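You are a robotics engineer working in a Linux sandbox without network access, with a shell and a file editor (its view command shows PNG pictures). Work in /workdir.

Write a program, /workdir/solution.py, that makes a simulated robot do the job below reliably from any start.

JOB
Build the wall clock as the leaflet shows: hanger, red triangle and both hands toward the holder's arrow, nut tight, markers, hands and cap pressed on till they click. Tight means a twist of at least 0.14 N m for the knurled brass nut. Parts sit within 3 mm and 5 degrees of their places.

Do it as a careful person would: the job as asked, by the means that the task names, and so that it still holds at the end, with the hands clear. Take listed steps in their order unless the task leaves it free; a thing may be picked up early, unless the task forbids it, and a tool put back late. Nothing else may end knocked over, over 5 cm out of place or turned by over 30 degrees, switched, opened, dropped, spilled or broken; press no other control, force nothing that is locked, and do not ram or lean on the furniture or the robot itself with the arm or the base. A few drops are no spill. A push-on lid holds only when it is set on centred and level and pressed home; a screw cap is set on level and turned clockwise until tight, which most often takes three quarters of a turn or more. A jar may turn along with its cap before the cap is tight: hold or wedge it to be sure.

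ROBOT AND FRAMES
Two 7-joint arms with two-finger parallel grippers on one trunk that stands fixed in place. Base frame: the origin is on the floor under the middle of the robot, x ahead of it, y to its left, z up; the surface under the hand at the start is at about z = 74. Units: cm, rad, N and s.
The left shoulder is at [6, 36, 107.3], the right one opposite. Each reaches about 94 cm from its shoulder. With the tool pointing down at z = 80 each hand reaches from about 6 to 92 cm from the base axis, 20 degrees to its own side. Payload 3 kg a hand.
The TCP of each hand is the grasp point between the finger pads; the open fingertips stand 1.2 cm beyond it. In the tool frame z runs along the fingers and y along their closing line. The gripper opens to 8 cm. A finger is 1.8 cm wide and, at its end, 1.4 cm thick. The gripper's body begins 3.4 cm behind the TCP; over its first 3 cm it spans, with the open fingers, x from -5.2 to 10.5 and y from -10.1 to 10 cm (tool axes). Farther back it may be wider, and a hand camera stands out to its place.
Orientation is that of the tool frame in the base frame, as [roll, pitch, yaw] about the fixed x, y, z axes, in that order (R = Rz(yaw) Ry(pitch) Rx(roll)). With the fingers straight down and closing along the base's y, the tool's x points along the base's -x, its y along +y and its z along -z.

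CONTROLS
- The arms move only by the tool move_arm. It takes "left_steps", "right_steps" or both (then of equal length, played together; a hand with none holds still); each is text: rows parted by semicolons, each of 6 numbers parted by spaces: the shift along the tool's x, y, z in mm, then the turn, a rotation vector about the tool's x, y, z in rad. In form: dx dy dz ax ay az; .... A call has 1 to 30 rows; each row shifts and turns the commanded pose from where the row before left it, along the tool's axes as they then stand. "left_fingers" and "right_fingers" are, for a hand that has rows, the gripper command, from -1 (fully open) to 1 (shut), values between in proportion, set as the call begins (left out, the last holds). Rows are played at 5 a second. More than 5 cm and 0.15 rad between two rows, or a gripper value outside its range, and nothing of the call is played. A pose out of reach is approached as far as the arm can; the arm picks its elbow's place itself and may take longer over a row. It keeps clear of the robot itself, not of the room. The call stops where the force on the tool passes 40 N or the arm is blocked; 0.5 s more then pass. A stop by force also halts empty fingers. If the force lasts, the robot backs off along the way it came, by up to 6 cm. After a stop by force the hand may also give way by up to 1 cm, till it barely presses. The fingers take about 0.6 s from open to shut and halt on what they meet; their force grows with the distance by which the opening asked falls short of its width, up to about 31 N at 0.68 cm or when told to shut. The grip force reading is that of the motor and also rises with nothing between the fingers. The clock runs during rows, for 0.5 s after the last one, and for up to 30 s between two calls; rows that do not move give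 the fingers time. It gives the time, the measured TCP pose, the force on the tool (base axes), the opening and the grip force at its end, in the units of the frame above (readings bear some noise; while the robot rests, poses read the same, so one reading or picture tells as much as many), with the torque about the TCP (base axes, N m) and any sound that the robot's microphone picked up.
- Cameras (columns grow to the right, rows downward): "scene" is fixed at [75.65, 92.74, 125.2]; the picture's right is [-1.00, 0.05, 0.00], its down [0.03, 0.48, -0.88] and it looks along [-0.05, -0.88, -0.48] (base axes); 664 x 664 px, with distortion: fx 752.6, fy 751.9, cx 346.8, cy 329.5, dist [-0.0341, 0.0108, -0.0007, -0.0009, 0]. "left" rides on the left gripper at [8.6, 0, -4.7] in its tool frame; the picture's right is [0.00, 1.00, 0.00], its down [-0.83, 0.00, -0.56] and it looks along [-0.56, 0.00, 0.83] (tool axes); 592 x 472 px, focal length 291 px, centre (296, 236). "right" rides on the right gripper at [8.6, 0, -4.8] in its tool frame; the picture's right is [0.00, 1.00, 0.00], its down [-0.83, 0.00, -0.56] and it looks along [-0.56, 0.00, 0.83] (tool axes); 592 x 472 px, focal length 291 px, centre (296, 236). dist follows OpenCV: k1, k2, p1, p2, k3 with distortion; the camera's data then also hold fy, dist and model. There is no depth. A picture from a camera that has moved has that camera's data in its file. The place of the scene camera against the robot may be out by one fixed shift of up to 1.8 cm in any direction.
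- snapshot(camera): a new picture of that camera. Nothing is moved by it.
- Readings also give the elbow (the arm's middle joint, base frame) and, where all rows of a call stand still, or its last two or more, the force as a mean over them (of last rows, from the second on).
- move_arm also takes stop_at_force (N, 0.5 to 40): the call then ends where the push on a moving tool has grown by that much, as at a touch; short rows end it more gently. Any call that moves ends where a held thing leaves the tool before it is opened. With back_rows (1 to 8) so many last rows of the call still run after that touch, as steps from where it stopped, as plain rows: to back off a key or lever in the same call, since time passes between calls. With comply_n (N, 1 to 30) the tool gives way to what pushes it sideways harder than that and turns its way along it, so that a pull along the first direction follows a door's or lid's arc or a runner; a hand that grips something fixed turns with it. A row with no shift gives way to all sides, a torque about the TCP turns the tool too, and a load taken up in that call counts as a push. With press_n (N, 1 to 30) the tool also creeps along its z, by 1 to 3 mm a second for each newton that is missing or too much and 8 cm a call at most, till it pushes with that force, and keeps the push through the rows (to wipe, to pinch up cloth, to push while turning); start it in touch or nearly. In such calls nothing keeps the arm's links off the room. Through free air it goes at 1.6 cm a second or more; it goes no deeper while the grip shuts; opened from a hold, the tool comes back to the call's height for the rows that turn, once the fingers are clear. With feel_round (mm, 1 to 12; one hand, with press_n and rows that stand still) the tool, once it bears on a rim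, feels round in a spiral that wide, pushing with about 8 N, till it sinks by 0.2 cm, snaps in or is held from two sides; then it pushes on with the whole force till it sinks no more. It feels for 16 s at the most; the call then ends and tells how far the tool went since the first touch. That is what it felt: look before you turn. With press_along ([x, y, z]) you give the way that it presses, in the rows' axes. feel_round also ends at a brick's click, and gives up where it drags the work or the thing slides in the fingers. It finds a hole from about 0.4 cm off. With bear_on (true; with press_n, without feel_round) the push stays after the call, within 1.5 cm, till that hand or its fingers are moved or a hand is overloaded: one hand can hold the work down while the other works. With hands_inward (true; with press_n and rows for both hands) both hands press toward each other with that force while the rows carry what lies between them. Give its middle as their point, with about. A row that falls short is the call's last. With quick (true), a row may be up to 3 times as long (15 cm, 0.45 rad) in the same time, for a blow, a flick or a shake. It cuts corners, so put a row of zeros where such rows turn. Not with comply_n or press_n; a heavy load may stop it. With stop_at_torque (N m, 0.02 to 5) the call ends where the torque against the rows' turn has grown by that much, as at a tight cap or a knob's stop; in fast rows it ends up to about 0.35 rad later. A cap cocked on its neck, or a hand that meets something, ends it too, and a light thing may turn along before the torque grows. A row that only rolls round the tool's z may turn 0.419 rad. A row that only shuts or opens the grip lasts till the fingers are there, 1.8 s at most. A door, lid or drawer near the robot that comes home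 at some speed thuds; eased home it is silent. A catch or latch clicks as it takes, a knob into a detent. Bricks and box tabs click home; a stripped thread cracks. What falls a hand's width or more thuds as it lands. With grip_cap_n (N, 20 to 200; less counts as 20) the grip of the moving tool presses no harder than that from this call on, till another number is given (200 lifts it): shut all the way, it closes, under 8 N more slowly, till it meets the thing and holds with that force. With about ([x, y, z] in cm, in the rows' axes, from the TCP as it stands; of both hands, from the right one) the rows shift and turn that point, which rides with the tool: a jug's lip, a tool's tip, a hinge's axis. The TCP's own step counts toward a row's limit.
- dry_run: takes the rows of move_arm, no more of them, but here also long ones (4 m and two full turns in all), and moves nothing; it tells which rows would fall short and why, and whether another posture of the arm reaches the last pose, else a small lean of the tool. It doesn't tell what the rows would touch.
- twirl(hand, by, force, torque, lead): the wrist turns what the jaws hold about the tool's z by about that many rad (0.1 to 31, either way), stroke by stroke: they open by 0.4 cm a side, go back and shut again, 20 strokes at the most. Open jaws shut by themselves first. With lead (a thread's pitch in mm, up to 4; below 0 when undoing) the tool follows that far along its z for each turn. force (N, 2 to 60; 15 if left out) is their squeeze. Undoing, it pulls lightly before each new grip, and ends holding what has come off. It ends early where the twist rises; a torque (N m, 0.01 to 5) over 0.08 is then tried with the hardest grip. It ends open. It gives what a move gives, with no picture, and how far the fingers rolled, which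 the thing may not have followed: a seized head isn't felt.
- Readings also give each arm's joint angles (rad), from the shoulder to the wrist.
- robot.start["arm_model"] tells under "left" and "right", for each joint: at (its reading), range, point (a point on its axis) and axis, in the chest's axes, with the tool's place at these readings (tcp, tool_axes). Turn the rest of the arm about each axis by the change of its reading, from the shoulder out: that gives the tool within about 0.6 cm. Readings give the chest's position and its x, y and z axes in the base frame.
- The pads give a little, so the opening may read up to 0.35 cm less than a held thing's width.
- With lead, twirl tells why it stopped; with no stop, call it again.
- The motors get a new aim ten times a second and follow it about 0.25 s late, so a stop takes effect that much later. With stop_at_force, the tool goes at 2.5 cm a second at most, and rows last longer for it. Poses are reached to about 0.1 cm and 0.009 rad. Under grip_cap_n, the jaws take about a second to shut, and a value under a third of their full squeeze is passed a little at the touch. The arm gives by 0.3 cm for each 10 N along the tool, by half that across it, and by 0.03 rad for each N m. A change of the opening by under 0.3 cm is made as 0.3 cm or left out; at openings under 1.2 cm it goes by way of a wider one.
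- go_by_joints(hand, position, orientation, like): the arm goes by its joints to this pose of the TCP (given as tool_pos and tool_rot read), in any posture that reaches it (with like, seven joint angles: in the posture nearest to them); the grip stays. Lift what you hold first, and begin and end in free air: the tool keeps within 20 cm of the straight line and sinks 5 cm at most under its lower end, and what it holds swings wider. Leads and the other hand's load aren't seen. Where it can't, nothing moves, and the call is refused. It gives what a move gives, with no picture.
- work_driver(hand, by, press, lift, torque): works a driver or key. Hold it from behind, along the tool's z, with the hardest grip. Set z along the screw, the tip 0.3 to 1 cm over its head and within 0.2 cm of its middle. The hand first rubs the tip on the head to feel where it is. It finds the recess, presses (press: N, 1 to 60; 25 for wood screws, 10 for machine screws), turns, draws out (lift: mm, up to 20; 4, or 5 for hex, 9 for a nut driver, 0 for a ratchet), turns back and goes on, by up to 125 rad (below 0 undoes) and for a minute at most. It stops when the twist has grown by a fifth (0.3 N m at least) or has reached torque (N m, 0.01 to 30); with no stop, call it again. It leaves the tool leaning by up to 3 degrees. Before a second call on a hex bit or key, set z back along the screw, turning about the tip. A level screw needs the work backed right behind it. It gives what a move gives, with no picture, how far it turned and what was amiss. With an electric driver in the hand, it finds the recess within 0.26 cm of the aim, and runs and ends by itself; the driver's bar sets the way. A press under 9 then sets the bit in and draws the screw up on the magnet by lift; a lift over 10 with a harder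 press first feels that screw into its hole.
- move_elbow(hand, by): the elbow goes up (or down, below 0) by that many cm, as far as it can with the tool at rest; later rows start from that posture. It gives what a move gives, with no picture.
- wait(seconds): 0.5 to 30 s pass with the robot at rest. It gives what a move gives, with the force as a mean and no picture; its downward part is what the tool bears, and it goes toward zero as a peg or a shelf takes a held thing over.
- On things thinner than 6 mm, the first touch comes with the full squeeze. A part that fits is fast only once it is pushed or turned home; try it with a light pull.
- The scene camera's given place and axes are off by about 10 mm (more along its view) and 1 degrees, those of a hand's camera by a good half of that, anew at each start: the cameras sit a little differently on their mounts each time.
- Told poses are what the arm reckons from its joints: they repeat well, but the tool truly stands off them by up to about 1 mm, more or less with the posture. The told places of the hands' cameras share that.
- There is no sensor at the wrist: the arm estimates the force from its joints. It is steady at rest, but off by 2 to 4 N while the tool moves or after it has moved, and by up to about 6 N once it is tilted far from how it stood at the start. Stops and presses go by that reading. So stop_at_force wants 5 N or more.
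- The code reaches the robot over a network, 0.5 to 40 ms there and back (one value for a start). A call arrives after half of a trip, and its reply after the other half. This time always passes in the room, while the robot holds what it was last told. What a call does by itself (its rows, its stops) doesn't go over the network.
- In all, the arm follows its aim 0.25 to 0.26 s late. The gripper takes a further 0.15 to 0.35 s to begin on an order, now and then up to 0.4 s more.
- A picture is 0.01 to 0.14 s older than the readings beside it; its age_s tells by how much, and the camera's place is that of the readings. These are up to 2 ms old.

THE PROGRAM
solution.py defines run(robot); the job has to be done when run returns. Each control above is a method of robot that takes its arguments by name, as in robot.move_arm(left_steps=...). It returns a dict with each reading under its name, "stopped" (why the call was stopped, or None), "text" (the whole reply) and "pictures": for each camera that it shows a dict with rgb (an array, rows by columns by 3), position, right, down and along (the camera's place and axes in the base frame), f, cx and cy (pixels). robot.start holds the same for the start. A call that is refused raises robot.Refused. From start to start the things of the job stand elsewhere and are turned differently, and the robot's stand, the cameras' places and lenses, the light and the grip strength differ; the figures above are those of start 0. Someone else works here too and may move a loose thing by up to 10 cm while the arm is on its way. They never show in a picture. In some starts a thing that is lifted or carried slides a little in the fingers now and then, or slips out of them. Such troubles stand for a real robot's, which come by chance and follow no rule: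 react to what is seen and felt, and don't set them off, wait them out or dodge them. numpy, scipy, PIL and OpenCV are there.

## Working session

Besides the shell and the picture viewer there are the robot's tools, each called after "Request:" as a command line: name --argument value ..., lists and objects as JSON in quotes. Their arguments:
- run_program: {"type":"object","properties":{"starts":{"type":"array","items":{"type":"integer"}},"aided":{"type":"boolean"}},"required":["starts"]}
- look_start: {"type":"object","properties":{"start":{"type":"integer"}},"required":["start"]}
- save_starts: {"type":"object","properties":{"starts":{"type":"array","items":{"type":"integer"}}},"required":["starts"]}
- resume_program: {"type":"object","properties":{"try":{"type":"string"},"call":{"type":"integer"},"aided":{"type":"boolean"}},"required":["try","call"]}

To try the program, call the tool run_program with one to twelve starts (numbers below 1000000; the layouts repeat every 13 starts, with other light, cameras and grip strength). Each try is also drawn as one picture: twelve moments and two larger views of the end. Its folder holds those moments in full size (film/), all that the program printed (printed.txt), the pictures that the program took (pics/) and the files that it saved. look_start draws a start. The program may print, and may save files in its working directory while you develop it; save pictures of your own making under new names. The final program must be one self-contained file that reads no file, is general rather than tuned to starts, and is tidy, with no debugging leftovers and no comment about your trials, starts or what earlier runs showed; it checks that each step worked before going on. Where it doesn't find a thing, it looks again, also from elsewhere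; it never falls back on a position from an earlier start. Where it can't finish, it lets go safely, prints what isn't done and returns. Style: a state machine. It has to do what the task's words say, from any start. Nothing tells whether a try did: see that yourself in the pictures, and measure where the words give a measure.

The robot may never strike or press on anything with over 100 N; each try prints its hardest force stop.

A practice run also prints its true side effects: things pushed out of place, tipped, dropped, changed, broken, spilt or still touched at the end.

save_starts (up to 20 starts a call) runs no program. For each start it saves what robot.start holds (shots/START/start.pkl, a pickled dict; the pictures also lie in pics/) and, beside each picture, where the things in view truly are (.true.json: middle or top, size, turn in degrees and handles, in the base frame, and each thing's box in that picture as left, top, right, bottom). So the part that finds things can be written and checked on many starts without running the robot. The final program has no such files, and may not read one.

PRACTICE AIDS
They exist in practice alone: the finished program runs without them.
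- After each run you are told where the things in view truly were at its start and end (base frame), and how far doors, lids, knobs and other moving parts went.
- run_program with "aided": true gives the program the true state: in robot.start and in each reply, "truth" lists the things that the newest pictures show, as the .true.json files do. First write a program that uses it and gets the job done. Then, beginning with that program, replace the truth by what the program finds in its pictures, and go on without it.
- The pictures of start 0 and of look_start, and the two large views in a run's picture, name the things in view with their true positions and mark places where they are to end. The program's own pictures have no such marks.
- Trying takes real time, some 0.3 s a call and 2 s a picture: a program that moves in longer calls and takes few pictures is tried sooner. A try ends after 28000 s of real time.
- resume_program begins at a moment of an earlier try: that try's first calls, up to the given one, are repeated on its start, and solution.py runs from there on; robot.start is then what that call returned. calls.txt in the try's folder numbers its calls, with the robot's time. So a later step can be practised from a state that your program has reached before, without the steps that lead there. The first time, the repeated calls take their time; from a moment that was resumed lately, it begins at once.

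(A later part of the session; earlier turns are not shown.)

```bash
cd /workdir && cat src/p4_vision.py src/p5_find.py
```

```text
# ------------------------------------------------------------------------------------- vision

CAMERA = np.array([8.6, 0.0, -4.72])                      # nominal mount, in the tool frame
CAMERA_AXES = rotation(0, -0.5974, 0) @ rotation(0, 0, np.pi / 2)
PAD_EDGES = [((0.709, 0.75, 1.094), (0.709, 0.25, 1.094)),            # y counts from the pad's face
             ((0.915, 0.94, -0.35), (0.915, 0.94, 0.65)),
             ((-0.65, 0.801, -0.613), (0.6, 0.801, -0.613)),
             ((-0.863, 0.25, -0.559), (-0.863, 0.65, -0.559))]

# Hue (degrees), saturation and brightness, once the table has been made neutral and 1 bright.
COLOURS = {
    "wood": ((18, 52), (0.24, 1.0), (0.45, 9)),
    "red": ((-22, 14), (0.3, 1.0), (0.3, 9)),
    "orange": ((12, 31), (0.62, 1.0), (0.3, 9)),
    "brass": ((31, 56), (0.56, 1.0), (0.25, 9)),
    "steel": ((-999, 999), (0.0, 0.3), (0.4, 1.5)),
    "white": ((-999, 999), (0.0, 0.2), (0.75, 9)),
    "dark": ((-999, 999), (0.0, 0.45), (0.0, 0.72)),      # black, also with a sheen on it
    "black": ((-999, 999), (0.0, 0.45), (0.0, 0.5)),
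    "blue": ((175, 270), (0.25, 1.0), (0.1, 9)),
}


def likeness(rgb, colour):
    """How much each pixel is of a colour, from 0 to 1."""
    hue, saturation, value = np.moveaxis(cv2.cvtColor(rgb, cv2.COLOR_RGB2HSV), -1, 0)
    channels = ((hue + 60) % 360 - 60, saturation, value)
    share = 1.0
    for x, (low, high), soft in zip(channels, COLOURS[colour], (5, 0.08, 0.15)):
        share = share * np.clip(1 + np.minimum(x - low, high - x) / soft, 0, 1)
    return share.astype(np.float32)


def table_colour(rgb):
    """The colour of the table, which fills most of an overview."""
    pixels = rgb[:280:3, ::3].reshape(-1, 3).astype(np.float32) + 1
    colour = np.median(pixels, 0)
    for _ in range(3):
        stray = np.ptp(pixels / colour, axis=1) + 0.3 * np.abs((pixels / colour).mean(1) - 1)
        colour = np.median(pixels[stray < np.median(stray)], 0)
    return colour.astype(np.float32)


class View:
    """A hand camera's picture, with the camera's place corrected by its mount error."""

    def __init__(self, picture, shift, hand, opening, white, mount):
        self.rgb, self.white = np.asarray(picture["rgb"], np.float32) / white, white
        self.hand, self.opening = hand, opening
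        self.focal = picture["f"]
        self.centre = np.array([picture["cx"], picture["cy"]]) - 0.5
        self.told_eye = picture["position"] + shift
        u, _, vt = np.linalg.svd(np.array([picture["right"], picture["down"], picture["along"]]).T)
        self.told_axes = u @ vt
        self.offset = (self.told_eye - hand[:3]) @ hand_axes(*hand[3:])
        self.set_mount(mount)
        self.free = self._beside_fingers()

    def set_mount(self, mount):
        self.eye = self.told_eye + self.told_axes @ mount[:3]
        self.axes = self.told_axes @ rotation(*mount[3:6])

    def _beside_fingers(self):
        free = np.zeros(self.rgb.shape[:2], np.uint8)
        free[3:(432 if self.opening > 3.5 else -3), 3:-3] = 1
        pad = [(x, y, z) for x in (-1.0, 1.0) for y in (0.03, 1.5) for z in (-0.7, 1.25)]
        link = [(x, y, z) for x in (-1.2, 1.3) for y, z in ((0.2, -0.5), (1.5, -0.3), (1.5, -3.4), (4.0, -3.4))]
        return self._blanked(free, [self.from_tool((np.array(body) + [0, self.opening / 2, 0]) * [1, side, 1])
                                    for side in (1, -1) for body in (pad, link)])

    def _blanked(self, free, bodies):
        for corners in bodies:
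            cv2.fillConvexPoly(free, cv2.convexHull(np.round(self.project(corners)).astype(np.int32)), 0)
        return free

    def without(self, bodies):
        """The same view, blind to some convex bodies that are given by their corners."""
        view = copy(self)
        view.free = self._blanked(self.free.copy(), bodies)
        return view

    def from_tool(self, points):
        """Base frame places of tool frame points, as the told camera place has them."""
        return (np.asarray(points) - self.offset) @ CAMERA_AXES @ self.told_axes.T + self.told_eye

    def project(self, points):
        seen = (points - self.eye) @ self.axes
        return seen[..., :2] / np.maximum(seen[..., 2:], 0.1) * self.focal + self.centre

    def cast(self, pixel, z):
        """Where the ray of a pixel meets a level plane."""
        ray = self.axes @ np.r_[(pixel - self.centre) / self.focal, 1.0]
        return self.eye + ray * (z - self.eye[2]) / ray[2]

    def middle(self, z):
        """The middle of what a view straight down shows beyond the fingers, at a height."""
        return self.cast(self.centre - [0, 50], z)

    def scale(self, place):
        """Pixels per cm at a place."""
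        return self.focal / max((place[:3] - self.eye) @ self.axes[:, 2], 1.0)

    def sample(self, pixels, image=None):
        pixels = np.asarray(pixels, np.float32)
        return cv2.remap(self.rgb if image is None else image, pixels, None, cv2.INTER_LINEAR)

    def sees(self, pixels):
        return self.sample(pixels[None], self.free)[0] > 0 if len(pixels) else np.zeros(0, bool)

    def share(self, points, colour):
        """How much the points that are in view are of a colour."""
        pixels = self.project(np.asarray(points))
        pixels = pixels[self.sees(pixels)]
        return float(likeness(self.sample(pixels[None]), colour).mean()) if len(pixels) else 0.0

    def across(self, points, tangents):
        """Pixels of edge points, and the picture's directions across the edges."""
        pixels = self.project(points)
        along = self.project(points + 0.01 * tangents) - pixels
        normals = np.c_[-along[:, 1], along[:, 0]]
        return pixels, normals / np.maximum(np.linalg.norm(normals, axis=1, keepdims=True), 1e-9)

    def edges(self, pixels, normals, reach, tint=None):
        """The strongest edge within reach of each pixel, and whether there is one."""
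        steps = np.arange(-reach - 2, reach + 2.01, 0.5)
        along = np.c_[normals[:, 1], -normals[:, 0]][:, None]
        line = pixels[:, None] + steps[None, :, None] * normals[:, None]
        profile = sum(self.sample(line + k * along) for k in (-0.8, 0, 0.8)) / 3
        slope = 2 * gaussian_filter1d(profile, 1.5, axis=1, order=1)
        strength = np.linalg.norm(slope, axis=2) if tint is None else -slope @ np.array(tint)
        best = np.argmax(strength[:, 4:-4], 1) + 4
        before, peak, after = (strength[np.arange(len(best)), best + k] for k in (-1, 0, 1))
        bend = np.minimum(before - 2 * peak + after, -1e-9)
        found = (peak >= before) & (peak >= after) & (peak > 0.025)
        offset = steps[best] + 0.25 * np.clip((before - after) / bend, -1, 1)
        return pixels + offset[:, None] * normals, found


def visible_outline(view, shape, pose):
    """A shape's edge points that the view shows: in its frame, as pixels, and their normals."""
    axes = thing_axes(pose)
    points, tangents = shape.outline((view.eye - pose[:3]) @ axes)
    pixels, normals = view.across(points @ axes.T + pose[:3], tangents @ axes.T)
    seen = view.sees(pixels)
    return points[seen], pixels[seen], normals[seen]


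def level_grid(middle, span, cell):
    grid = np.arange(-span, span + 1) * cell
    return np.dstack([*np.meshgrid(middle[0] + grid, middle[1] + grid), np.full((len(grid),) * 2, middle[2])])


def match(view, colour, patch, near, radius, yaws=(0.0,), cell=0.25, rim=0.75):
    """Where a level patch of a colour, set off from what is round it, fits best.

    Returns the pose and a score from 0 (no contrast) to 1.
    """
    half = int((np.linalg.norm(patch, axis=1).max() + rim) / cell) + 1
    plane = level_grid(near, int(radius / cell) + half, cell)
    pixels = view.project(plane)
    plan = likeness(view.sample(pixels), colour) * view.sample(pixels, view.free)
    brush = cv2.getStructuringElement(cv2.MORPH_ELLIPSE, (2 * round(rim / cell) + 1,) * 2)
    best = (level(near), -1.0)
    for yaw in yaws:
        inside = np.zeros((2 * half + 1,) * 2, np.float32)
        corners = np.array(patch)[:, :2] @ rotation(0, 0, yaw)[:2, :2].T / cell + half
        cv2.fillPoly(inside, [np.round(16 * corners).astype(np.int32)], 1.0, shift=4)
        around = cv2.dilate(inside, brush) - inside
        scores = cv2.matchTemplate(plan, inside / inside.sum() - around / around.sum(), cv2.TM_CCORR)
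        _, score, _, (column, row) = cv2.minMaxLoc(scores)
        if score > best[1]:
            best = (level(plane[row + half, column + half], yaw), score)
    return best


def slopes(rgb, blur):
    """How steeply the colour changes along each of eight directions."""
    dy, dx = np.gradient(cv2.GaussianBlur(rgb, (0, 0), blur), axis=(0, 1))
    return np.array([np.linalg.norm(dx * np.cos(a) + dy * np.sin(a), axis=2) for a in np.arange(8) * np.pi / 8])


def paler(rgb, width):
    """How much each pixel belongs to a narrow thing that is paler than its ground, from 0 to 1."""
    pale = cv2.GaussianBlur(rgb.min(2), (0, 0), 0.8) + 0.02
    ground = cv2.morphologyEx(pale, cv2.MORPH_OPEN, np.ones((width, width), np.uint8))
    return np.clip((pale / ground - 1.1) / 0.15, 0, 1)


class Plan:
    """A view laid on a level plane, for trying a part's outline at all shifts at once."""

    def __init__(self, view, part, middle, reach, cell, extent):
        self.eye, self.part, self.middle, self.cell, self.extent = view.eye, part, middle, cell, extent
        self.margin = int((1.5 * extent + 1.5) / cell)
        pixels = view.project(level_grid(middle, reach + self.margin, cell))
        rgb, free = view.sample(pixels), view.sample(pixels, view.free).astype(np.float32)
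        sharp = slopes(rgb, 0.8)
        edges = np.clip(1.6 * (sharp - np.maximum(np.roll(sharp, 4, 0), slopes(rgb, 2.5))) / (sharp + 0.012), 0, 1)
        colour = likeness(rgb, part.colour) * (paler(rgb, int(2.5 / cell)) if part.colour == "white" else 1)
        maps = np.array([*(edges * free), colour * free, free], np.float32)
        self.maps = sliding_window_view(maps, (2 * reach + 1,) * 2, axis=(1, 2))

    def laid(self, points):
        share = (self.middle[2] - self.eye[2]) / (points[:, 2:] - self.eye[2])
        return (self.eye + share * (points - self.eye) - self.middle)[:, :2] / self.cell + self.margin

    def means(self, layers, spots, groups):
        """For each group of spots, and each shift, the mean of a map under them."""
        columns, rows = np.clip(np.round(spots).astype(int), 0, 2 * self.margin).T
        total, seen = (np.tensordot(groups.astype(np.float32), self.maps[k, rows, columns], 1) for k in (layers, -1))
        return total / np.maximum(seen, 0.7 * groups.sum(1, dtype=np.float32)[:, None, None])

    def scores(self, pose):
        """The colour and the edges of all directions have to fit; one straight edge is no sign."""
        points, tangents = self.part.shape.outline((self.eye - pose[:3]) @ thing_axes(pose))
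        near, skin = points[:, 0] <= self.extent, self.part.skin[self.part.skin[:, 0] <= self.extent]
        spots = self.laid(on(pose, points[near]))
        along = self.laid(on(pose, (points + 0.01 * tangents)[near])) - spots
        across = np.round(np.arctan2(along[:, 0], -along[:, 1]) * 8 / np.pi).astype(int) % 8
        halves = (across - np.arange(0, 8, 2)[:, None]) % 8 < 4
        edges = self.means(across, spots, halves[halves.sum(1) > 5]).min(0, initial=len(points) > 10)
        colour = self.means(-2, self.laid(on(pose, skin)), np.ones((1, len(skin))))[0]
        return edges * np.minimum(1, 1.4 * colour)


def rank(views, part, poses, radius, extent=None):
    """Shifts each of some poses near each other, by up to a radius, to where its edges and colour fit best.

    What stands out farther than extent is left out.  Returns (pose, score from 0 to 1), the best first.
    """
    middle = np.mean([on(pose, part.skin).mean(0) for pose in poses], 0)
    cell = 1 / min(views[0].scale(middle), 16)
    reach = int(radius / cell) + 1
    plans = [Plan(view, part, middle, reach, cell, extent or part.extent + 0.05) for view in views]
    found = []
    for pose in poses:
        _, score, _, corner = cv2.minMaxLoc(np.mean([plan.scores(pose) for plan in plans], 0))
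        found.append((moved(pose, np.r_[(np.array(corner) - reach) * cell, 0]), score))
    return sorted(found, key=lambda candidate: -candidate[1])


def scan(views, part, poses, radius):
    return rank(views, part, poses, radius)[0]


def snap(view, shape, pose, radius):
    """Shifts a pose, by up to a radius, to where its outline lies on the most edges."""
    _, pixels, normals = visible_outline(view, shape, pose)
    if len(pixels) < 8:
        return pose
    smooth = cv2.GaussianBlur(view.rgb, (0, 0), 0.8)
    reach = max(2, int(radius * view.scale(pose)))
    shifts = np.mgrid[-reach:reach + 1, -reach:reach + 1].reshape(2, -1).T
    shifts = shifts[np.linalg.norm(shifts, axis=1) <= reach]
    spots = pixels[None] + shifts[:, None]
    slope = view.sample(spots + 0.7 * normals, smooth) - view.sample(spots - 0.7 * normals, smooth)
    score = np.sqrt(np.linalg.norm(slope, axis=2)).mean(1)
    return moved(pose, view.cast(view.project(pose[:3]) + shifts[np.argmax(score)], pose[2]) - pose[:3])


def softened(misses, width):
    """Misses shrunk beyond a width, so that stray edges weigh little in a least squares fit."""
    return np.sign(misses) * width * np.sqrt(np.log1p((misses / width) ** 2))


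def fit(views, shape, pose, spread, reach=(4, 2.5, 1.5, 1.5)):
    """Lays a shape's outline on the edges in some views.

    spread tells how far each number of the pose may be off (0 holds it).  Returns the pose
    and the share of the outline that was found.
    """
    start, spread = np.array(pose, float), np.array(spread, float)
    loose = spread > 0
    numbers, support = start.copy(), 0.0
    for pixels_off in reach:
        sightings, expected = [], 0
        for view in views:
            points, pixels, normals = visible_outline(view, shape, numbers)
            if len(points):
                grain = max(1.0, view.scale(start) / 20)      # from close by, half a millimetre counts as a pixel
                edge, found = view.edges(pixels, normals, pixels_off * grain, shape.tint)
                sightings.append((view, points[found], edge[found], normals[found] / grain))
                expected += len(points)
        if sum(len(sighting[1]) for sighting in sightings) < 10:
            return start, 0.0

        def misses(change):
            numbers[loose] = start[loose] + change * spread[loose]
            off = np.concatenate([((view.project(on(numbers, points)) - edge) * normals).sum(1)
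                                  for view, points, edge, normals in sightings])
            return np.r_[softened(off, max(0.7, pixels_off / 2.5)), change]

        result = least_squares(misses, (numbers - start)[loose] / spread[loose], xtol=1e-4, ftol=1e-4)
        support = np.count_nonzero(np.abs(misses(result.x)[:-loose.sum()]) < 0.73) / expected
    return numbers, support


# ----------------------------------------------------------------------------- finding things

HALF_TURN = np.radians(np.arange(-90, 90, 3))
ROUGH = (8, 5, 3, 2)                                      # edge reaches from a coarse match on


def find_board(view, face, near, radius, heights=(0.0,)):
    """A wooden board with its top at the height of near; its yaw is known up to half a turn."""
    pose, score = max((match(view, "wood", face, near[:3] + height * UP, radius, HALF_TURN)
                       for height in heights), key=lambda found: found[1])
    pose, support = fit([view], Shape(WARM).polygon(face, 0, count=20), pose,
                        (1, 1, 0.05 + np.ptp(heights), 0, 0, 0.1), (5, 3, 2))
    return pose if score > 0.7 and support > 0.6 else None


def find_holder(view, near, radius):
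    """The holder, with its x along the arrow, in the view of a camera not yet calibrated."""
    pose = find_board(view, HOLDER_FACE, near, radius, heights=(-2, -1, 0, 1, 2))
    if pose is None:
        return None
    for candidate in (pose, pose + [0, 0, 0, 0, 0, np.pi]):
        if view.share(on(candidate, ARROW), "red") > 0.3:
            return level(candidate, wrap(candidate[5]))
    return None


def find_dial(view, near, radius):
    """The dial without markers, its face at about the height of near."""
    pose, score = match(view, "blue", circle(DIAL_RADIUS), near, radius, rim=1.0)
    if score < 0.3:
        return None
    pose = snap(view, Shape().ring(DIAL_RADIUS, 0, count=90), pose, 2.0)
    rings = np.vstack([HOLES[k] + circle(0.75) for k in GOLD_HOLES])
    triangle = np.array([(4.7, 0.5, 0), (4.7, -0.5, 0), (4.7, 0, 0), (5.2, 0, 0), (5.7, 0, 0)])
    poses = [level(pose, yaw) for yaw in np.radians(np.arange(-180, 180, 1.5))]
    pose = max(poses, key=lambda p: view.share(on(p, rings), "wood") + view.share(on(p, triangle), "red"))
    pose, support = fit([view], dial_shape(bare=True), pose, (1, 1, 1, 0.01, 0.01, 0.1), (2.5, 2, 1.5, 1.5))
    return pose if support > 0.5 and view.share(on(pose, triangle), "red") > 0.2 else None


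def find_movement(view, near, radius):
    """Roughly where the movement stands on its foot, at the height of near."""
    pose, score = match(view, "black", MOVEMENT_FACE, near[:3] + 1.6 * UP, radius, HALF_TURN[15:45], 0.15, 0.9)
    pose = snap(view, CASE, moved(pose, up=-1.6), 1.2)
    pose, support = fit([view], CASE, pose, (1, 1, 0.3, 0, 0, 0.3), ROUGH)
    return pose if score > 0.5 and support > 0.5 else None


def face_hanger(views, pose):
    """Turns the movement's pose by quarter turns till its x points at the hanger."""
    poses = [pose + [0, 0, 0, 0, 0, k * np.pi / 2] for k in range(4)]
    evidence = []
    for candidate in poses:
        seen = []
        for view in views:
            _, pixels, normals = visible_outline(view, HANGER, candidate)
            steps = np.arange(-3, 3.1, 0.5)[None, :, None] * normals[:, None]
            if len(pixels):
                profile = view.sample(pixels[:, None] + steps, cv2.GaussianBlur(view.rgb, (0, 0), 1.0))
                seen.extend(np.linalg.norm(profile[:, 3:] - profile[:, :-3], axis=2).max(1))
        evidence.append(np.percentile(seen, 40) if seen else 0.0)
    runner_up, best = np.argsort(evidence)[-2:]
    return poses[best] if evidence[best] > 1.6 * evidence[runner_up] else None


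def find_stock(view, tray, near, radius):
    """A tray's pose, and by kind the poses of the parts that wait in their places on it."""
    pose = find_board(view, rectangle(*tray.size), near, radius)
    if pose is None:
        return None
    ways = []
    for way in (pose, pose + [0, 0, 0, 0, 0, np.pi]):
        found = {part: [scan([view], part, [level(place, way[5])], 0.4) for place in on(way, part.slots)]
                 for part in SMALL_PARTS if part.tray is tray}
        ways.append((way, {part: [p for p, score in own if score > 0.25] for part, own in found.items()}))
    return max(ways, key=lambda way: sum(map(len, way[1].values())))


def resting_poses(part, place, fine=False):
    """The ways in which a part can lie on level ground, with its middle over a place."""
    spins = np.arange(0, TURN, 0.07 if fine else 0.2)
    poses = [level(place)] if part.pin else []            # with its pin in a hole
    for tilt in part.rests:
        if np.sin(tilt) < 0.1:
            turns = [(spin, 0) for spin in spins] if part.blade else [(0, 0)]
        elif part.body:
            turns = [(way, spin) for way in np.arange(0, TURN, np.pi / 4) for spin in np.arange(24) * TURN / 24]
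        else:
            turns = [(way, spin * np.pi / 2) for way in np.arange(0, TURN, np.pi / (24 if fine else 12))
                     for spin in ((1, -1) if part.blade else (0,))]
        for way, spin in turns:
            axes = rotation(0, 0, way) @ rotation(0, tilt, 0) @ rotation(0, 0, spin)
            middle = axes[:, 2] * min(part.height, MOVEMENT_TOP) / 2
            poses.append(thing_pose(place[:3] - [middle[0], middle[1], (part.hull @ axes[2]).min()], axes))
    return poses


def turned_over(part, pose):
    return thing_pose(on(pose, part.height * UP), thing_axes(pose) @ rotation(FLIPPED, 0, 0))


def swivelled(part, pose, hinge, drop):
    """The poses to which a part may swing, once it has slid down a way, between pads that close along a hinge."""
    pinch = on(pose, (part.height - part.bite / 2) * UP)
    angles = 0.06 * np.arange(-8, 9) if part.body else 0.12 * np.arange(-3, 4)
    return [thing_pose(pinch + tip @ (on(pose, -drop * UP) - pinch), tip @ thing_axes(pose) @ rotation(0, 0, turn))
            for tip in (rotation(*angle * hinge) for angle in angles) for turn in np.linspace(-0.6, 0.6, 31)]


def measure(views, part, pose):
    """Measures a part that may have slid.  It tilts only if the edges ask for it.

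    One view tells the height of the movement alone, by its size.
    """
    rise, turn = 0.3 * (len(views) > 1), 0.15 * bool(part.blade)
    best, support = fit(views, part.shape, pose, (0.08, 0.08, rise / 3, 0, 0, turn / 3), (3, 2, 1.5))
    margin = 0.1 if gap(best, pose) < 0.15 else 0.0
    starts = [pose, snap(views[0], part.shape, pose, 0.7)]
    for drop in (0, 0.6, 1.2) if part.body else (0,) if part.blade else ():
        starts.append(scan(views, part, swivelled(part, pose, hand_axes(*views[0].hand[3:])[:, 1], drop), 0.5)[0])
    for start in starts:
        other, share = fit(views, part.shape, start, (0.3, 0.3, 0.3 if part.body else rise, 0.15, 0.15, turn), ROUGH)
        if share > support + margin:
            best, support, margin = other, share, 0.0
    return best, support


def points_so(views, part, pose):
    """The share of a clock hand's blade that is seen where a pose has it; its hub alone fits any turn."""
    return fit(views, part.pointer, pose, (0.02, 0.02, 0, 0, 0, 0.005), (1.5,))[1] if part.pointer else 1.0


def find_on_seat(views, part, seat, least=0.45, anyhow=False):
    """A part's pose on its seat; with anyhow also where it has stuck on its way there, or turned far."""
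    heights = np.arange(0, part.entry + 0.1, 0.15) if anyhow else part.resting + np.array([0, 0.15, 0.3])
    turns = [0] if not part.blade else np.arange(-31, 32) * 0.1 if anyhow else np.arange(-12, 13) * 0.04
    pose, score = scan(views, part, [seat + [0, 0, height, 0, 0, turn] for height in heights for turn in turns], 0.1)
    pose, support = fit(views, part.shape, pose, (0.05, 0.05, 0.15, 0.05, 0.05, 0.1 * bool(part.blade)))
    return pose if score > 0.2 and support > least and points_so(views, part, pose) > 0.5 else None


def finger_edges(opening):
    """Points and tangents, in the tool frame, on the edges of the dark finger pads."""
    share = np.linspace(0, 1, 6)[:, None]
    points, tangents = [], []
    for side in (1, -1):
        for start, end in np.array(PAD_EDGES) + [0, opening / 2, 0]:
            points.append((start + share * (end - start)) * [1, side, 1])
            tangents.append(np.tile((end - start) * [side, 1, side], (len(share), 1)))
    return np.vstack(points), np.vstack(tangents)


def calibrate(views, holder, mount):
    """Finds a camera's mount error, and the holder's pose, from the holder's and the pads' edges.

    Returns both, and the share of those edges that they explain.
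    """
    numbers, offset = np.r_[mount, holder], np.mean([view.offset for view in views], 0)
    for view in views:
        view.offset = offset
    for holder_reach, pad_reach in ((3, 0), (1.6, 0), (0.8, 0), (0.3, 0), (0.2, 10), (0.2, 5), (0.15, 3), (0.15, 2)):
        sightings, expected = [], 0
        for view in views:
            view.set_mount(numbers)
            points, pixels, normals = visible_outline(view, HOLDER, numbers[6:])
            reach = max(2.0, holder_reach * view.scale(numbers[6:]))
            if len(points):
                edge, found = view.edges(pixels, normals, reach, WARM)
                sightings.append((view, True, points[found], edge[found], normals[found], reach))
                expected += len(points)
            if pad_reach:
                points, tangents = finger_edges(view.opening)
                points, ahead = view.from_tool(points), view.from_tool(points + tangents)
                pixels, normals = view.across(points, ahead - points)
                edge, found = view.edges(pixels, normals, pad_reach, DARK)
                sightings.append((view, False, points[found], edge[found], normals[found], pad_reach))
                expected += len(points)

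        def misses(trial):
            parts = []
            for view, of_holder, points, edge, normals, reach in sightings:
                view.set_mount(trial)
                off = ((view.project(on(trial[6:], points) if of_holder else points) - edge) * normals).sum(1)
                parts.append(softened(off * (0.5 if of_holder else 1.0), max(0.3, reach / 7)))
            return np.concatenate(parts)

        numbers = least_squares(misses, numbers, x_scale=[1, 1, 1, 0.03, 0.03, 0.03] * 2, ftol=1e-5).x
    return numbers[:6], numbers[6:], np.count_nonzero(np.abs(misses(numbers)) < 0.45) / expected
```

```bash
cd /workdir && cat src/p6_arms.py
```

```text
# ----------------------------------------------------------------------------------- the arms

FULL_GRIP, WRENCH_GRIP, SOFT_GRIP = 200, 32, 20
FULL_STRETCH = 70.7
STILL = np.zeros(6)
FINGERTIPS = slice(20)                    # among the balls that cover a hand


class Trouble(Exception):
    """A step did not go as meant; a fresh look may mend it."""


def tip_depth(lean):
    """How far the lowest point of the fingertips lies under the TCP."""
    return 0.5 * abs(np.sin(lean)) + 0.8 * np.cos(lean) + 0.4


def hand_balls(hand, opening):
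    """Balls (x, y, z, radius) that cover a hand with a margin, beginning with its fingertips."""
    finger = [(x, y, 0.8, 0.44) for x in (-0.5, 0.5) for y in (0.4, 1.0)]
    finger += [(x, y, 1.06, 0.15) for x in (-0.76, 0.76) for y in (0.1, 0.7, 1.3)]
    finger += [(x, 0.7, z, 0.7) for x in (-0.25, 0.25) for z in (0, -1)] + [(0, 1.5, -2.3, 1.25)]
    balls = [(x, side * (y + opening / 2), z, radius) for x, y, z, radius in finger for side in (1, -1)]
    balls += [(x, y, -4.45, 1.4) for x in (-1.6, 1.6) for y in np.arange(-9, 9.1, 1.5)]
    balls += [(-5.0, y, -4.7, 0.8) for y in np.arange(-4.2, 4.3, 1.05)]
    balls += [(x, y, z, 0.9) for x, z in ((9.5, -5.2), (7.8, -6.2), (10.9, -7.2)) for y in (-1.5, 0, 1.5)]
    balls = np.array(balls)
    balls[:, :3] = balls[:, :3] @ hand_axes(*hand[3:]).T + hand[:3]
    return balls


def rows_between(start, end, count):
    """Rows for move_arm that lead a hand evenly from one pose to another."""
    rows, axes = [], hand_axes(*start[3:])
    for pose in np.linspace(start, end, count + 1)[1:]:
        after = hand_axes(*pose[3:])
        rows.append(np.r_[10 * (end - start)[:3] @ axes / count, Rotation.from_matrix(axes.T @ after).as_rotvec()])
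        axes = after
    return rows


def as_text(rows):
    return "; ".join(" ".join(f"{x:.5f}" for x in row) for row in rows)


class Link:
    """The robot, its latest readings, and the sounds heard since they were last cleared."""

    def __init__(self, robot):
        self.robot, self.reply, self.sounds = robot, robot.start, ""

    def play(self, rows, **options):
        """Plays rows for some arms together; returns why they were stopped, if they were."""
        for k in range(0, max(map(len, rows.values())), 30):
            steps = {f"{arm.side}_steps": as_text(own[k:k + 30]) for arm, own in rows.items()}
            self.reply = self.robot.move_arm(**steps, **options)
            self.sounds += f" {self.reply.get('heard') or ''}"
            if self.reply["stopped"]:
                return self.reply["stopped"]
        return None

    def follow(self, paths, step=4.5, swing=0.13, rest=1, **options):
        """Leads some arms together from where they are through lists of poses."""
        rows = {arm: [] for arm in paths}
        now = {arm: arm.pose for arm in paths}
        for poses in zip(*paths.values()):
            ways = np.array([pose - now[arm] for arm, pose in zip(paths, poses)])
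            count = int(max(np.linalg.norm(ways[:, :3], axis=1).max() / step,
                            np.linalg.norm(ways[:, 3:], axis=1).max() / swing)) + 1
            for arm, pose in zip(paths, poses):
                rows[arm] += rows_between(now[arm], pose, count)
                now[arm] = pose
        return self.play({arm: own + [STILL] * rest for arm, own in rows.items()}, **options)

    def clicked(self):
        return "snap" in self.sounds or "click" in self.sounds


class Arm:
    """One arm with its camera."""

    def __init__(self, link, side):
        self.link, self.side = link, side
        self.sign = 1 if side == "left" else -1
        self.shift = -74.0 * UP           # from its readings to the frame that both arms share
        self.shoulder = np.array([6.0, 36.0 * self.sign, 107.3]) + self.shift
        self.other = None
        self.white, self.mount = None, np.zeros(6)
        self.cramped = False

    def reading(self, name):
        return np.array(self.link.reply[f"{self.side}_{name}"], float)

    @property
    def pose(self):
        place = self.reading("tool_pos") + self.shift
        azimuth, lean, roll = attitude(Rotation.from_euler("xyz", self.reading("tool_rot")).as_matrix())
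        wound = self.outward(place) + self.sign * (np.pi + self.reading("joint angles")[6])
        return np.r_[place, wound + wrap(azimuth - wound), lean, roll]

    @property
    def opening(self):
        return float(self.reading("opening"))

    @property
    def squeezes(self):
        return self.reading("grasp_force") > 1.2

    @property
    def load(self):
        """The upward force on the tool."""
        return self.reading("wrist_force")[2]

    @property
    def down(self):
        """Which way is down, in the tool's axes."""
        return (-UP @ hand_axes(*self.pose[3:])).tolist()

    # reach

    def outward(self, place):
        return bearing(place[:3] - self.shoulder)

    def wound(self, pose):
        """The same pose, with its azimuth counted within the wrist's range."""
        middle = self.outward(pose) + self.sign * 2.36
        return np.r_[pose[:3], middle + wrap(pose[3] - middle), pose[4:]]

    def stretch(self, pose):
        """How far the wrist joint lies from the shoulder."""
        along = hand_axes(*pose[3:])[:, 2]
        back = self.shoulder - (pose[:3] - 20.7 * along)
        return np.hypot(np.sqrt(back @ back - (back @ along) ** 2) - 8.8, back @ along)

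    def reaches(self, pose):
        forearm = (0.9 * heading(self.outward(pose)) - 0.42 * UP) @ hand_axes(*pose[3:])
        turn = pose[3] - self.outward(pose)
        wrist = turn + wrap(bearing(forearm) - turn) - self.sign * 2.36
        return abs(wrist) <= 2.8 and self.stretch(pose) <= FULL_STRETCH

    def drawn_in(self, pose):
        """A pose, moved toward the shoulder by as much as it is out of reach."""
        return moved(pose, -1.1 * max(0, self.stretch(pose) - FULL_STRETCH) * heading(self.outward(pose)))

    def route(self, start, goal, step, swing=0.12):
        """Poses from a start to a goal, all within reach."""
        count = int(max(np.linalg.norm((goal - start)[:3]) / step, np.linalg.norm((goal - start)[3:]) / swing)) + 1
        return np.array([start, *map(self.drawn_in, np.linspace(start, goal, count + 1)[1:-1]), goal])

    def could_go(self, *poses):
        """Asks the robot whether the arm can go on through some poses."""
        self.alone().unbend(poses[0])
        rows, now = [], self.pose
        for pose in poses:
            way = self.route(now, pose, 15, 0.6)
            rows += [rows_between(start, end, 1)[0] for start, end in zip(way, way[1:])]
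            now = pose
        reply = self.link.robot.dry_run(**{f"{self.side}_steps": as_text(rows[:30])})
        return f"{self.side} hand would fall short" not in reply

    # motions

    def fingers(self, opening):
        return {} if opening is None else {f"{self.side}_fingers": 1 - min(opening, 8.0) / 4}

    def go(self, *poses, opening=None, leeway=1.5, **options):
        """Moves through free air."""
        stopped = self.link.follow({self: poses}, **self.fingers(opening), **options)
        if stopped:
            raise Trouble(f"the {self.side} arm was stopped: {stopped}")
        short = np.linalg.norm((self.pose - poses[-1])[:3])
        self.cramped |= short > 1.5
        if short > leeway:
            raise Trouble(f"the {self.side} arm fell short")

    def travel(self, goal, above=10.5, rest=2, **options):
        """Moves up till the whole hand is above a height, across, and down."""
        self.unbend(goal)
        way = self.route(self.pose, goal, 4.0)
        for pose in way:
            balls = hand_balls(pose, 0)
            pose[2] += max(0, above - (balls[:, 2] - balls[:, 3]).min())
        self.go(*way, goal, rest=rest, **options)

    def rise(self, by):
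        self.go(moved(self.pose, up=by), step=1.5)

    def approach(self, goal, step=0.4):
        """Moves gently to where nothing should be in the way."""
        self.go(goal, step=step, stop_at_force=12)

    def sink(self, depth, force=6):
        """Moves straight down; returns whether something was in the way."""
        return bool(self.link.follow({self: [moved(self.pose, up=-depth)]}, step=0.12, stop_at_force=force))

    def graze(self, height, more):
        """Sinks to a height, or up to so much more, till it touches.  An early stop may be the reading's noise."""
        touched = self.sink(self.pose[2] - height + more, 5)
        return self.sink(self.pose[2] - height + more, 7) if self.pose[2] > height + 0.15 else touched

    def nudge(self, down, turn=0.0):
        """Shifts the commanded pose down and turns it about the vertical, whatever the hand bears on."""
        now = self.pose
        return self.link.play({self: rows_between(now, now + (0, 0, -down, turn, 0, 0), 1) + [STILL] * 2})

    def press(self, idle, limit, ready=lambda: True):
        """Bears down harder and harder till something clicks, with a check before each push."""
        for down in [0.4] + [0.16] * 10:
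            if self.link.clicked() or self.load - idle > limit or not ready() or self.nudge(down):
                break
        return self.link.clicked()

    def ease(self, idle):
        """Backs off till the hand hardly presses."""
        for _ in range(4):
            if self.load - idle > 4:
                self.nudge(-0.035 * (self.load - idle))

    def tug(self, by):
        """Pulls little by little till the hand has come up by so much."""
        goal = self.pose[2] + by
        for _ in range(20):
            if self.pose[2] < goal:
                self.nudge(-0.15)

    def feel(self, width, force):
        """Feels round, in a spiral of that width, for the hole under what is held."""
        self.link.play({self: [STILL] * 3}, press_n=force, feel_round=10 * width, press_along=self.down)

    def twist(self, angle, step, **options):
        """Rolls the hand round its fingers; clockwise from above where they point down."""
        count = int(abs(angle) / step + 0.999)
        if abs(angle) > 0.02:
            self.link.play({self: [np.r_[np.zeros(5), angle / count]] * count + [STILL] * 2}, **options)

    def grip(self, force=FULL_GRIP, opening=0.0):
        self.link.play({self: [STILL] * 8}, grip_cap_n=force, **self.fingers(opening))

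    def open(self, opening):
        self.link.play({self: [STILL] * 4}, **self.fingers(opening))

    def withdraw(self):
        """Lets go and backs out along the fingers."""
        if self.squeezes and self.opening > 0.3:
            self.open(self.opening + 1.2)
        now = self.pose
        if now[2] < 12:
            back = moved(now, -3.5 * hand_axes(*now[3:])[:, 2])
            self.go(back, moved(back, up=4), step=1.5)

    def unbend(self, goal):
        """Goes by its joints to above a goal.  Rows would leave it twisted, or twist it near its shoulder."""
        joints = self.reading("joint angles")
        twisted = joints[1] < 0.1 or abs(joints[2]) > 1.0 or abs(joints[4]) > 2.2
        if self.cramped or twisted and not self.squeezes:
            if self.pose[2] < 17:
                with suppress(Trouble):
                    self.rise(19 - self.pose[2])
            if self.pose[2] < 12:
                raise Trouble(f"the {self.side} arm can't rise")
            goal = self.drawn_in(moved(goal, up=max(0, 19 - goal[2])))
            outward = self.outward(goal)
            with suppress(self.link.robot.Refused):
                self.link.reply = self.link.robot.go_by_joints(
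                    hand=self.side, position=(goal[:3] - self.shift).tolist(),
                    orientation=Rotation.from_matrix(hand_axes(*goal[3:])).as_euler("xyz").tolist(),
                    like=[-self.sign * outward, 0.3, 0, 1.8, 0, 1.1, self.sign * (goal[3] - outward) - np.pi])
                self.cramped = False

    def park(self):
        now, place = self.pose, np.array([59.0, 66.0 * self.sign, 24.0])
        if gap(now, place) > 2:
            pose = hand_pose(place, now[3])
            self.travel(pose if self.reaches(pose) else hand_pose(place, self.outward(place)), above=18)

    def alone(self):
        """Has the other arm make room."""
        self.other.park()
        return self

    # seeing

    def viewpoint(self, target, distance, azimuth, lean=0.6, roll=0.0, aside=0.0):
        """The pose that shows a target from a distance; with a lean of 0.6 it looks straight down."""
        sight = rotation(0, aside, 0) @ CAMERA_AXES[:, 2]
        return self.drawn_in(hand_pose(target, azimuth, lean, CAMERA + distance * sight, roll))

    def look(self):
        picture = self.link.robot.snapshot(camera=self.side)["pictures"][self.side]
        if self.white is None:
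            self.white = table_colour(picture["rgb"])
        return View(picture, self.shift, self.pose, self.opening, self.white, self.mount)


class Hold:
    """A part in a hand: its place and axes in the tool frame."""

    def __init__(self, arm, part, width, hand, pose):
        self.arm, self.part, self.width = arm, part, width
        self.update(hand, pose)
        self.place[1] = 0.0

    def update(self, hand, pose):
        axes = hand_axes(*hand[3:])
        self.place, self.axes = (pose[:3] - hand[:3]) @ axes, axes.T @ thing_axes(pose)

    def pose_at(self, hand):
        axes = hand_axes(*hand[3:])
        return thing_pose(hand[:3] + axes @ self.place, axes @ self.axes)

    @property
    def pose(self):
        return self.pose_at(self.arm.pose)

    @property
    def firm(self):
        return self.arm.squeezes and -0.5 < self.arm.opening - self.width < 0.2

    @property
    def lean(self):
        """The hand's lean at which the part is upright."""
        return np.arctan2(self.axes[0, 2], -self.axes[2, 2])

    @property
    def spin(self):
        """How far the upright part's x is turned from the hand's azimuth."""
        return bearing(hand_axes(0, self.lean) @ self.axes[:, 0])

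    def hand_for(self, seat, azimuth):
        """The hand's pose that sets the part on a seat; a part with a blade decides the azimuth."""
        azimuth = seat[5] - self.spin if self.part.blade else azimuth
        return self.arm.wound(hand_pose(seat, azimuth, self.lean, self.place))

    def shut(self):
        """Shuts the fingers.  Rubber has to stay round: it is held lightly, and taken anew if it is squashed."""
        if self.part is not SPACER:
            return self.arm.grip()
        for squeeze in (0.4, 0.4, 0.45, 0.5):
            self.arm.grip(opening=self.width - squeeze)
            if self.firm:
                return
            self.release()

    def check(self):
        if not self.firm:
            raise Trouble(f"the {self.part.name} is not in the fingers")

    def look(self, view):
        """Measures the part in the fingers, where it may have slid."""
        self.check()
        pose, support = measure([view], self.part, self.pose)
        if support < 0.35 or points_so([view], self.part, pose) < 0.5:
            raise Trouble(f"the {self.part.name} can't be made out in the fingers")
        self.update(view.hand, pose)

    def sag(self, by):
        """Notes that the part hangs lower than was thought; in the picture it stays where it is."""
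        ray = self.place - CAMERA
        self.place = self.place + ray * by / (self.arm.down @ ray)

    def release(self):
        self.arm.open(self.width + 0.9)


class Cradle:
    """The open fingers of both hands as ramps under the dial's rim, their cameras facing its middle."""

    OPENINGS = {"left": 8.0, "right": 1.3}
    LEAN = 0.55
    NOTCH, RAMP = (0.72, 0, -0.8), (0.88, 0, -0.1)        # behind the pads, and on them

    def __init__(self, arms, middle, line, lean=LEAN, touch=NOTCH):
        self.arms = arms
        self.touch = touch                # where the rim lies on the fingers
        self.middle = middle[:3]          # of the face of a dial that lies as meant
        self.line = line                  # from the right hand to the left one
        self.lean = lean                  # of the right hand, which reaches farther when it leans more
        self.seesaw = 0.0                 # how much higher the left hand stands

    def pose(self, arm, slack=0.0, up=0.0):
        away = np.sqrt(DIAL_RADIUS ** 2 - (self.OPENINGS[arm.side] / 2) ** 2) - 0.1 + slack
        rim = self.middle + (up - DIAL_THICK) * UP + arm.sign * (away * heading(self.line) + self.seesaw * UP)
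        azimuth, lean = (self.line + np.pi, self.LEAN) if arm.side == "left" else (self.line, self.lean)
        return hand_pose(rim, azimuth, lean, self.touch)

    def poses(self, slack=0.0, up=0.0):
        return [self.pose(arm, slack, up) for arm in self.arms]

    def move(self, *stations, step=0.3, **options):
        """Leads both hands through pairs of poses."""
        paths = dict(zip(self.arms, zip(*stations)))
        stopped = self.arms[0].link.follow(paths, step=step, swing=0.06 * max(step, 1), rest=2, **options)
        if stopped:
            raise Trouble(f"the hands were stopped: {stopped}")

    def settle(self, *offsets):
        """Goes gently through some (slack, up) offsets."""
        self.move(*(self.poses(*offset) for offset in offsets), stop_at_force=14)

    def sweep(self, middle, line, lean, step=1.2, **options):
        """Carries the dial to another place, turning the hands' line."""
        start, end, stations = np.r_[self.middle, self.line, self.lean], np.r_[middle, line, lean], []
        for state in np.linspace(start, end, int(np.linalg.norm((end - start) * [1, 1, 1, 10, 15])) + 2)[1:]:
            self.middle, self.line, self.lean = state[:3], state[3], state[4]
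            stations.append(self.poses())
        self.move(*stations, step=step, **options)

    def set_down(self, height):
        self.middle, self.seesaw, self.touch = np.r_[self.middle[:2], height], 0.0, self.RAMP
        self.settle((0, 0.1), (1.2, 0.1))

    def leave(self):
        self.move(self.poses(1.2, 9), step=2)

    def look(self, expected):
        """The dial's pose, as the mean of what both cameras show."""
        return np.mean([sight_dial(arm, expected) for arm in self.arms], 0)


def sight_dial(arm, expected):
    view, shape = arm.look(), dial_shape(bare=True)
    pose = snap(view, shape, expected, 1.2)
    near = fit([view], shape, level(pose, pose[5]), (0.3, 0.3, 0.3, 0.02, 0.02, 0.03), ROUGH[1:])
    far = fit([view], shape, pose, (0.5, 0.5, 0.5, 0.08, 0.08, 0.08), (14, 9) + ROUGH)
    pose, support = near if near[1] >= far[1] else far
    if support < 0.45 or tilt_of(pose) > 0.15:
        raise Trouble("the dial does not lie level where it should")
    return pose
```

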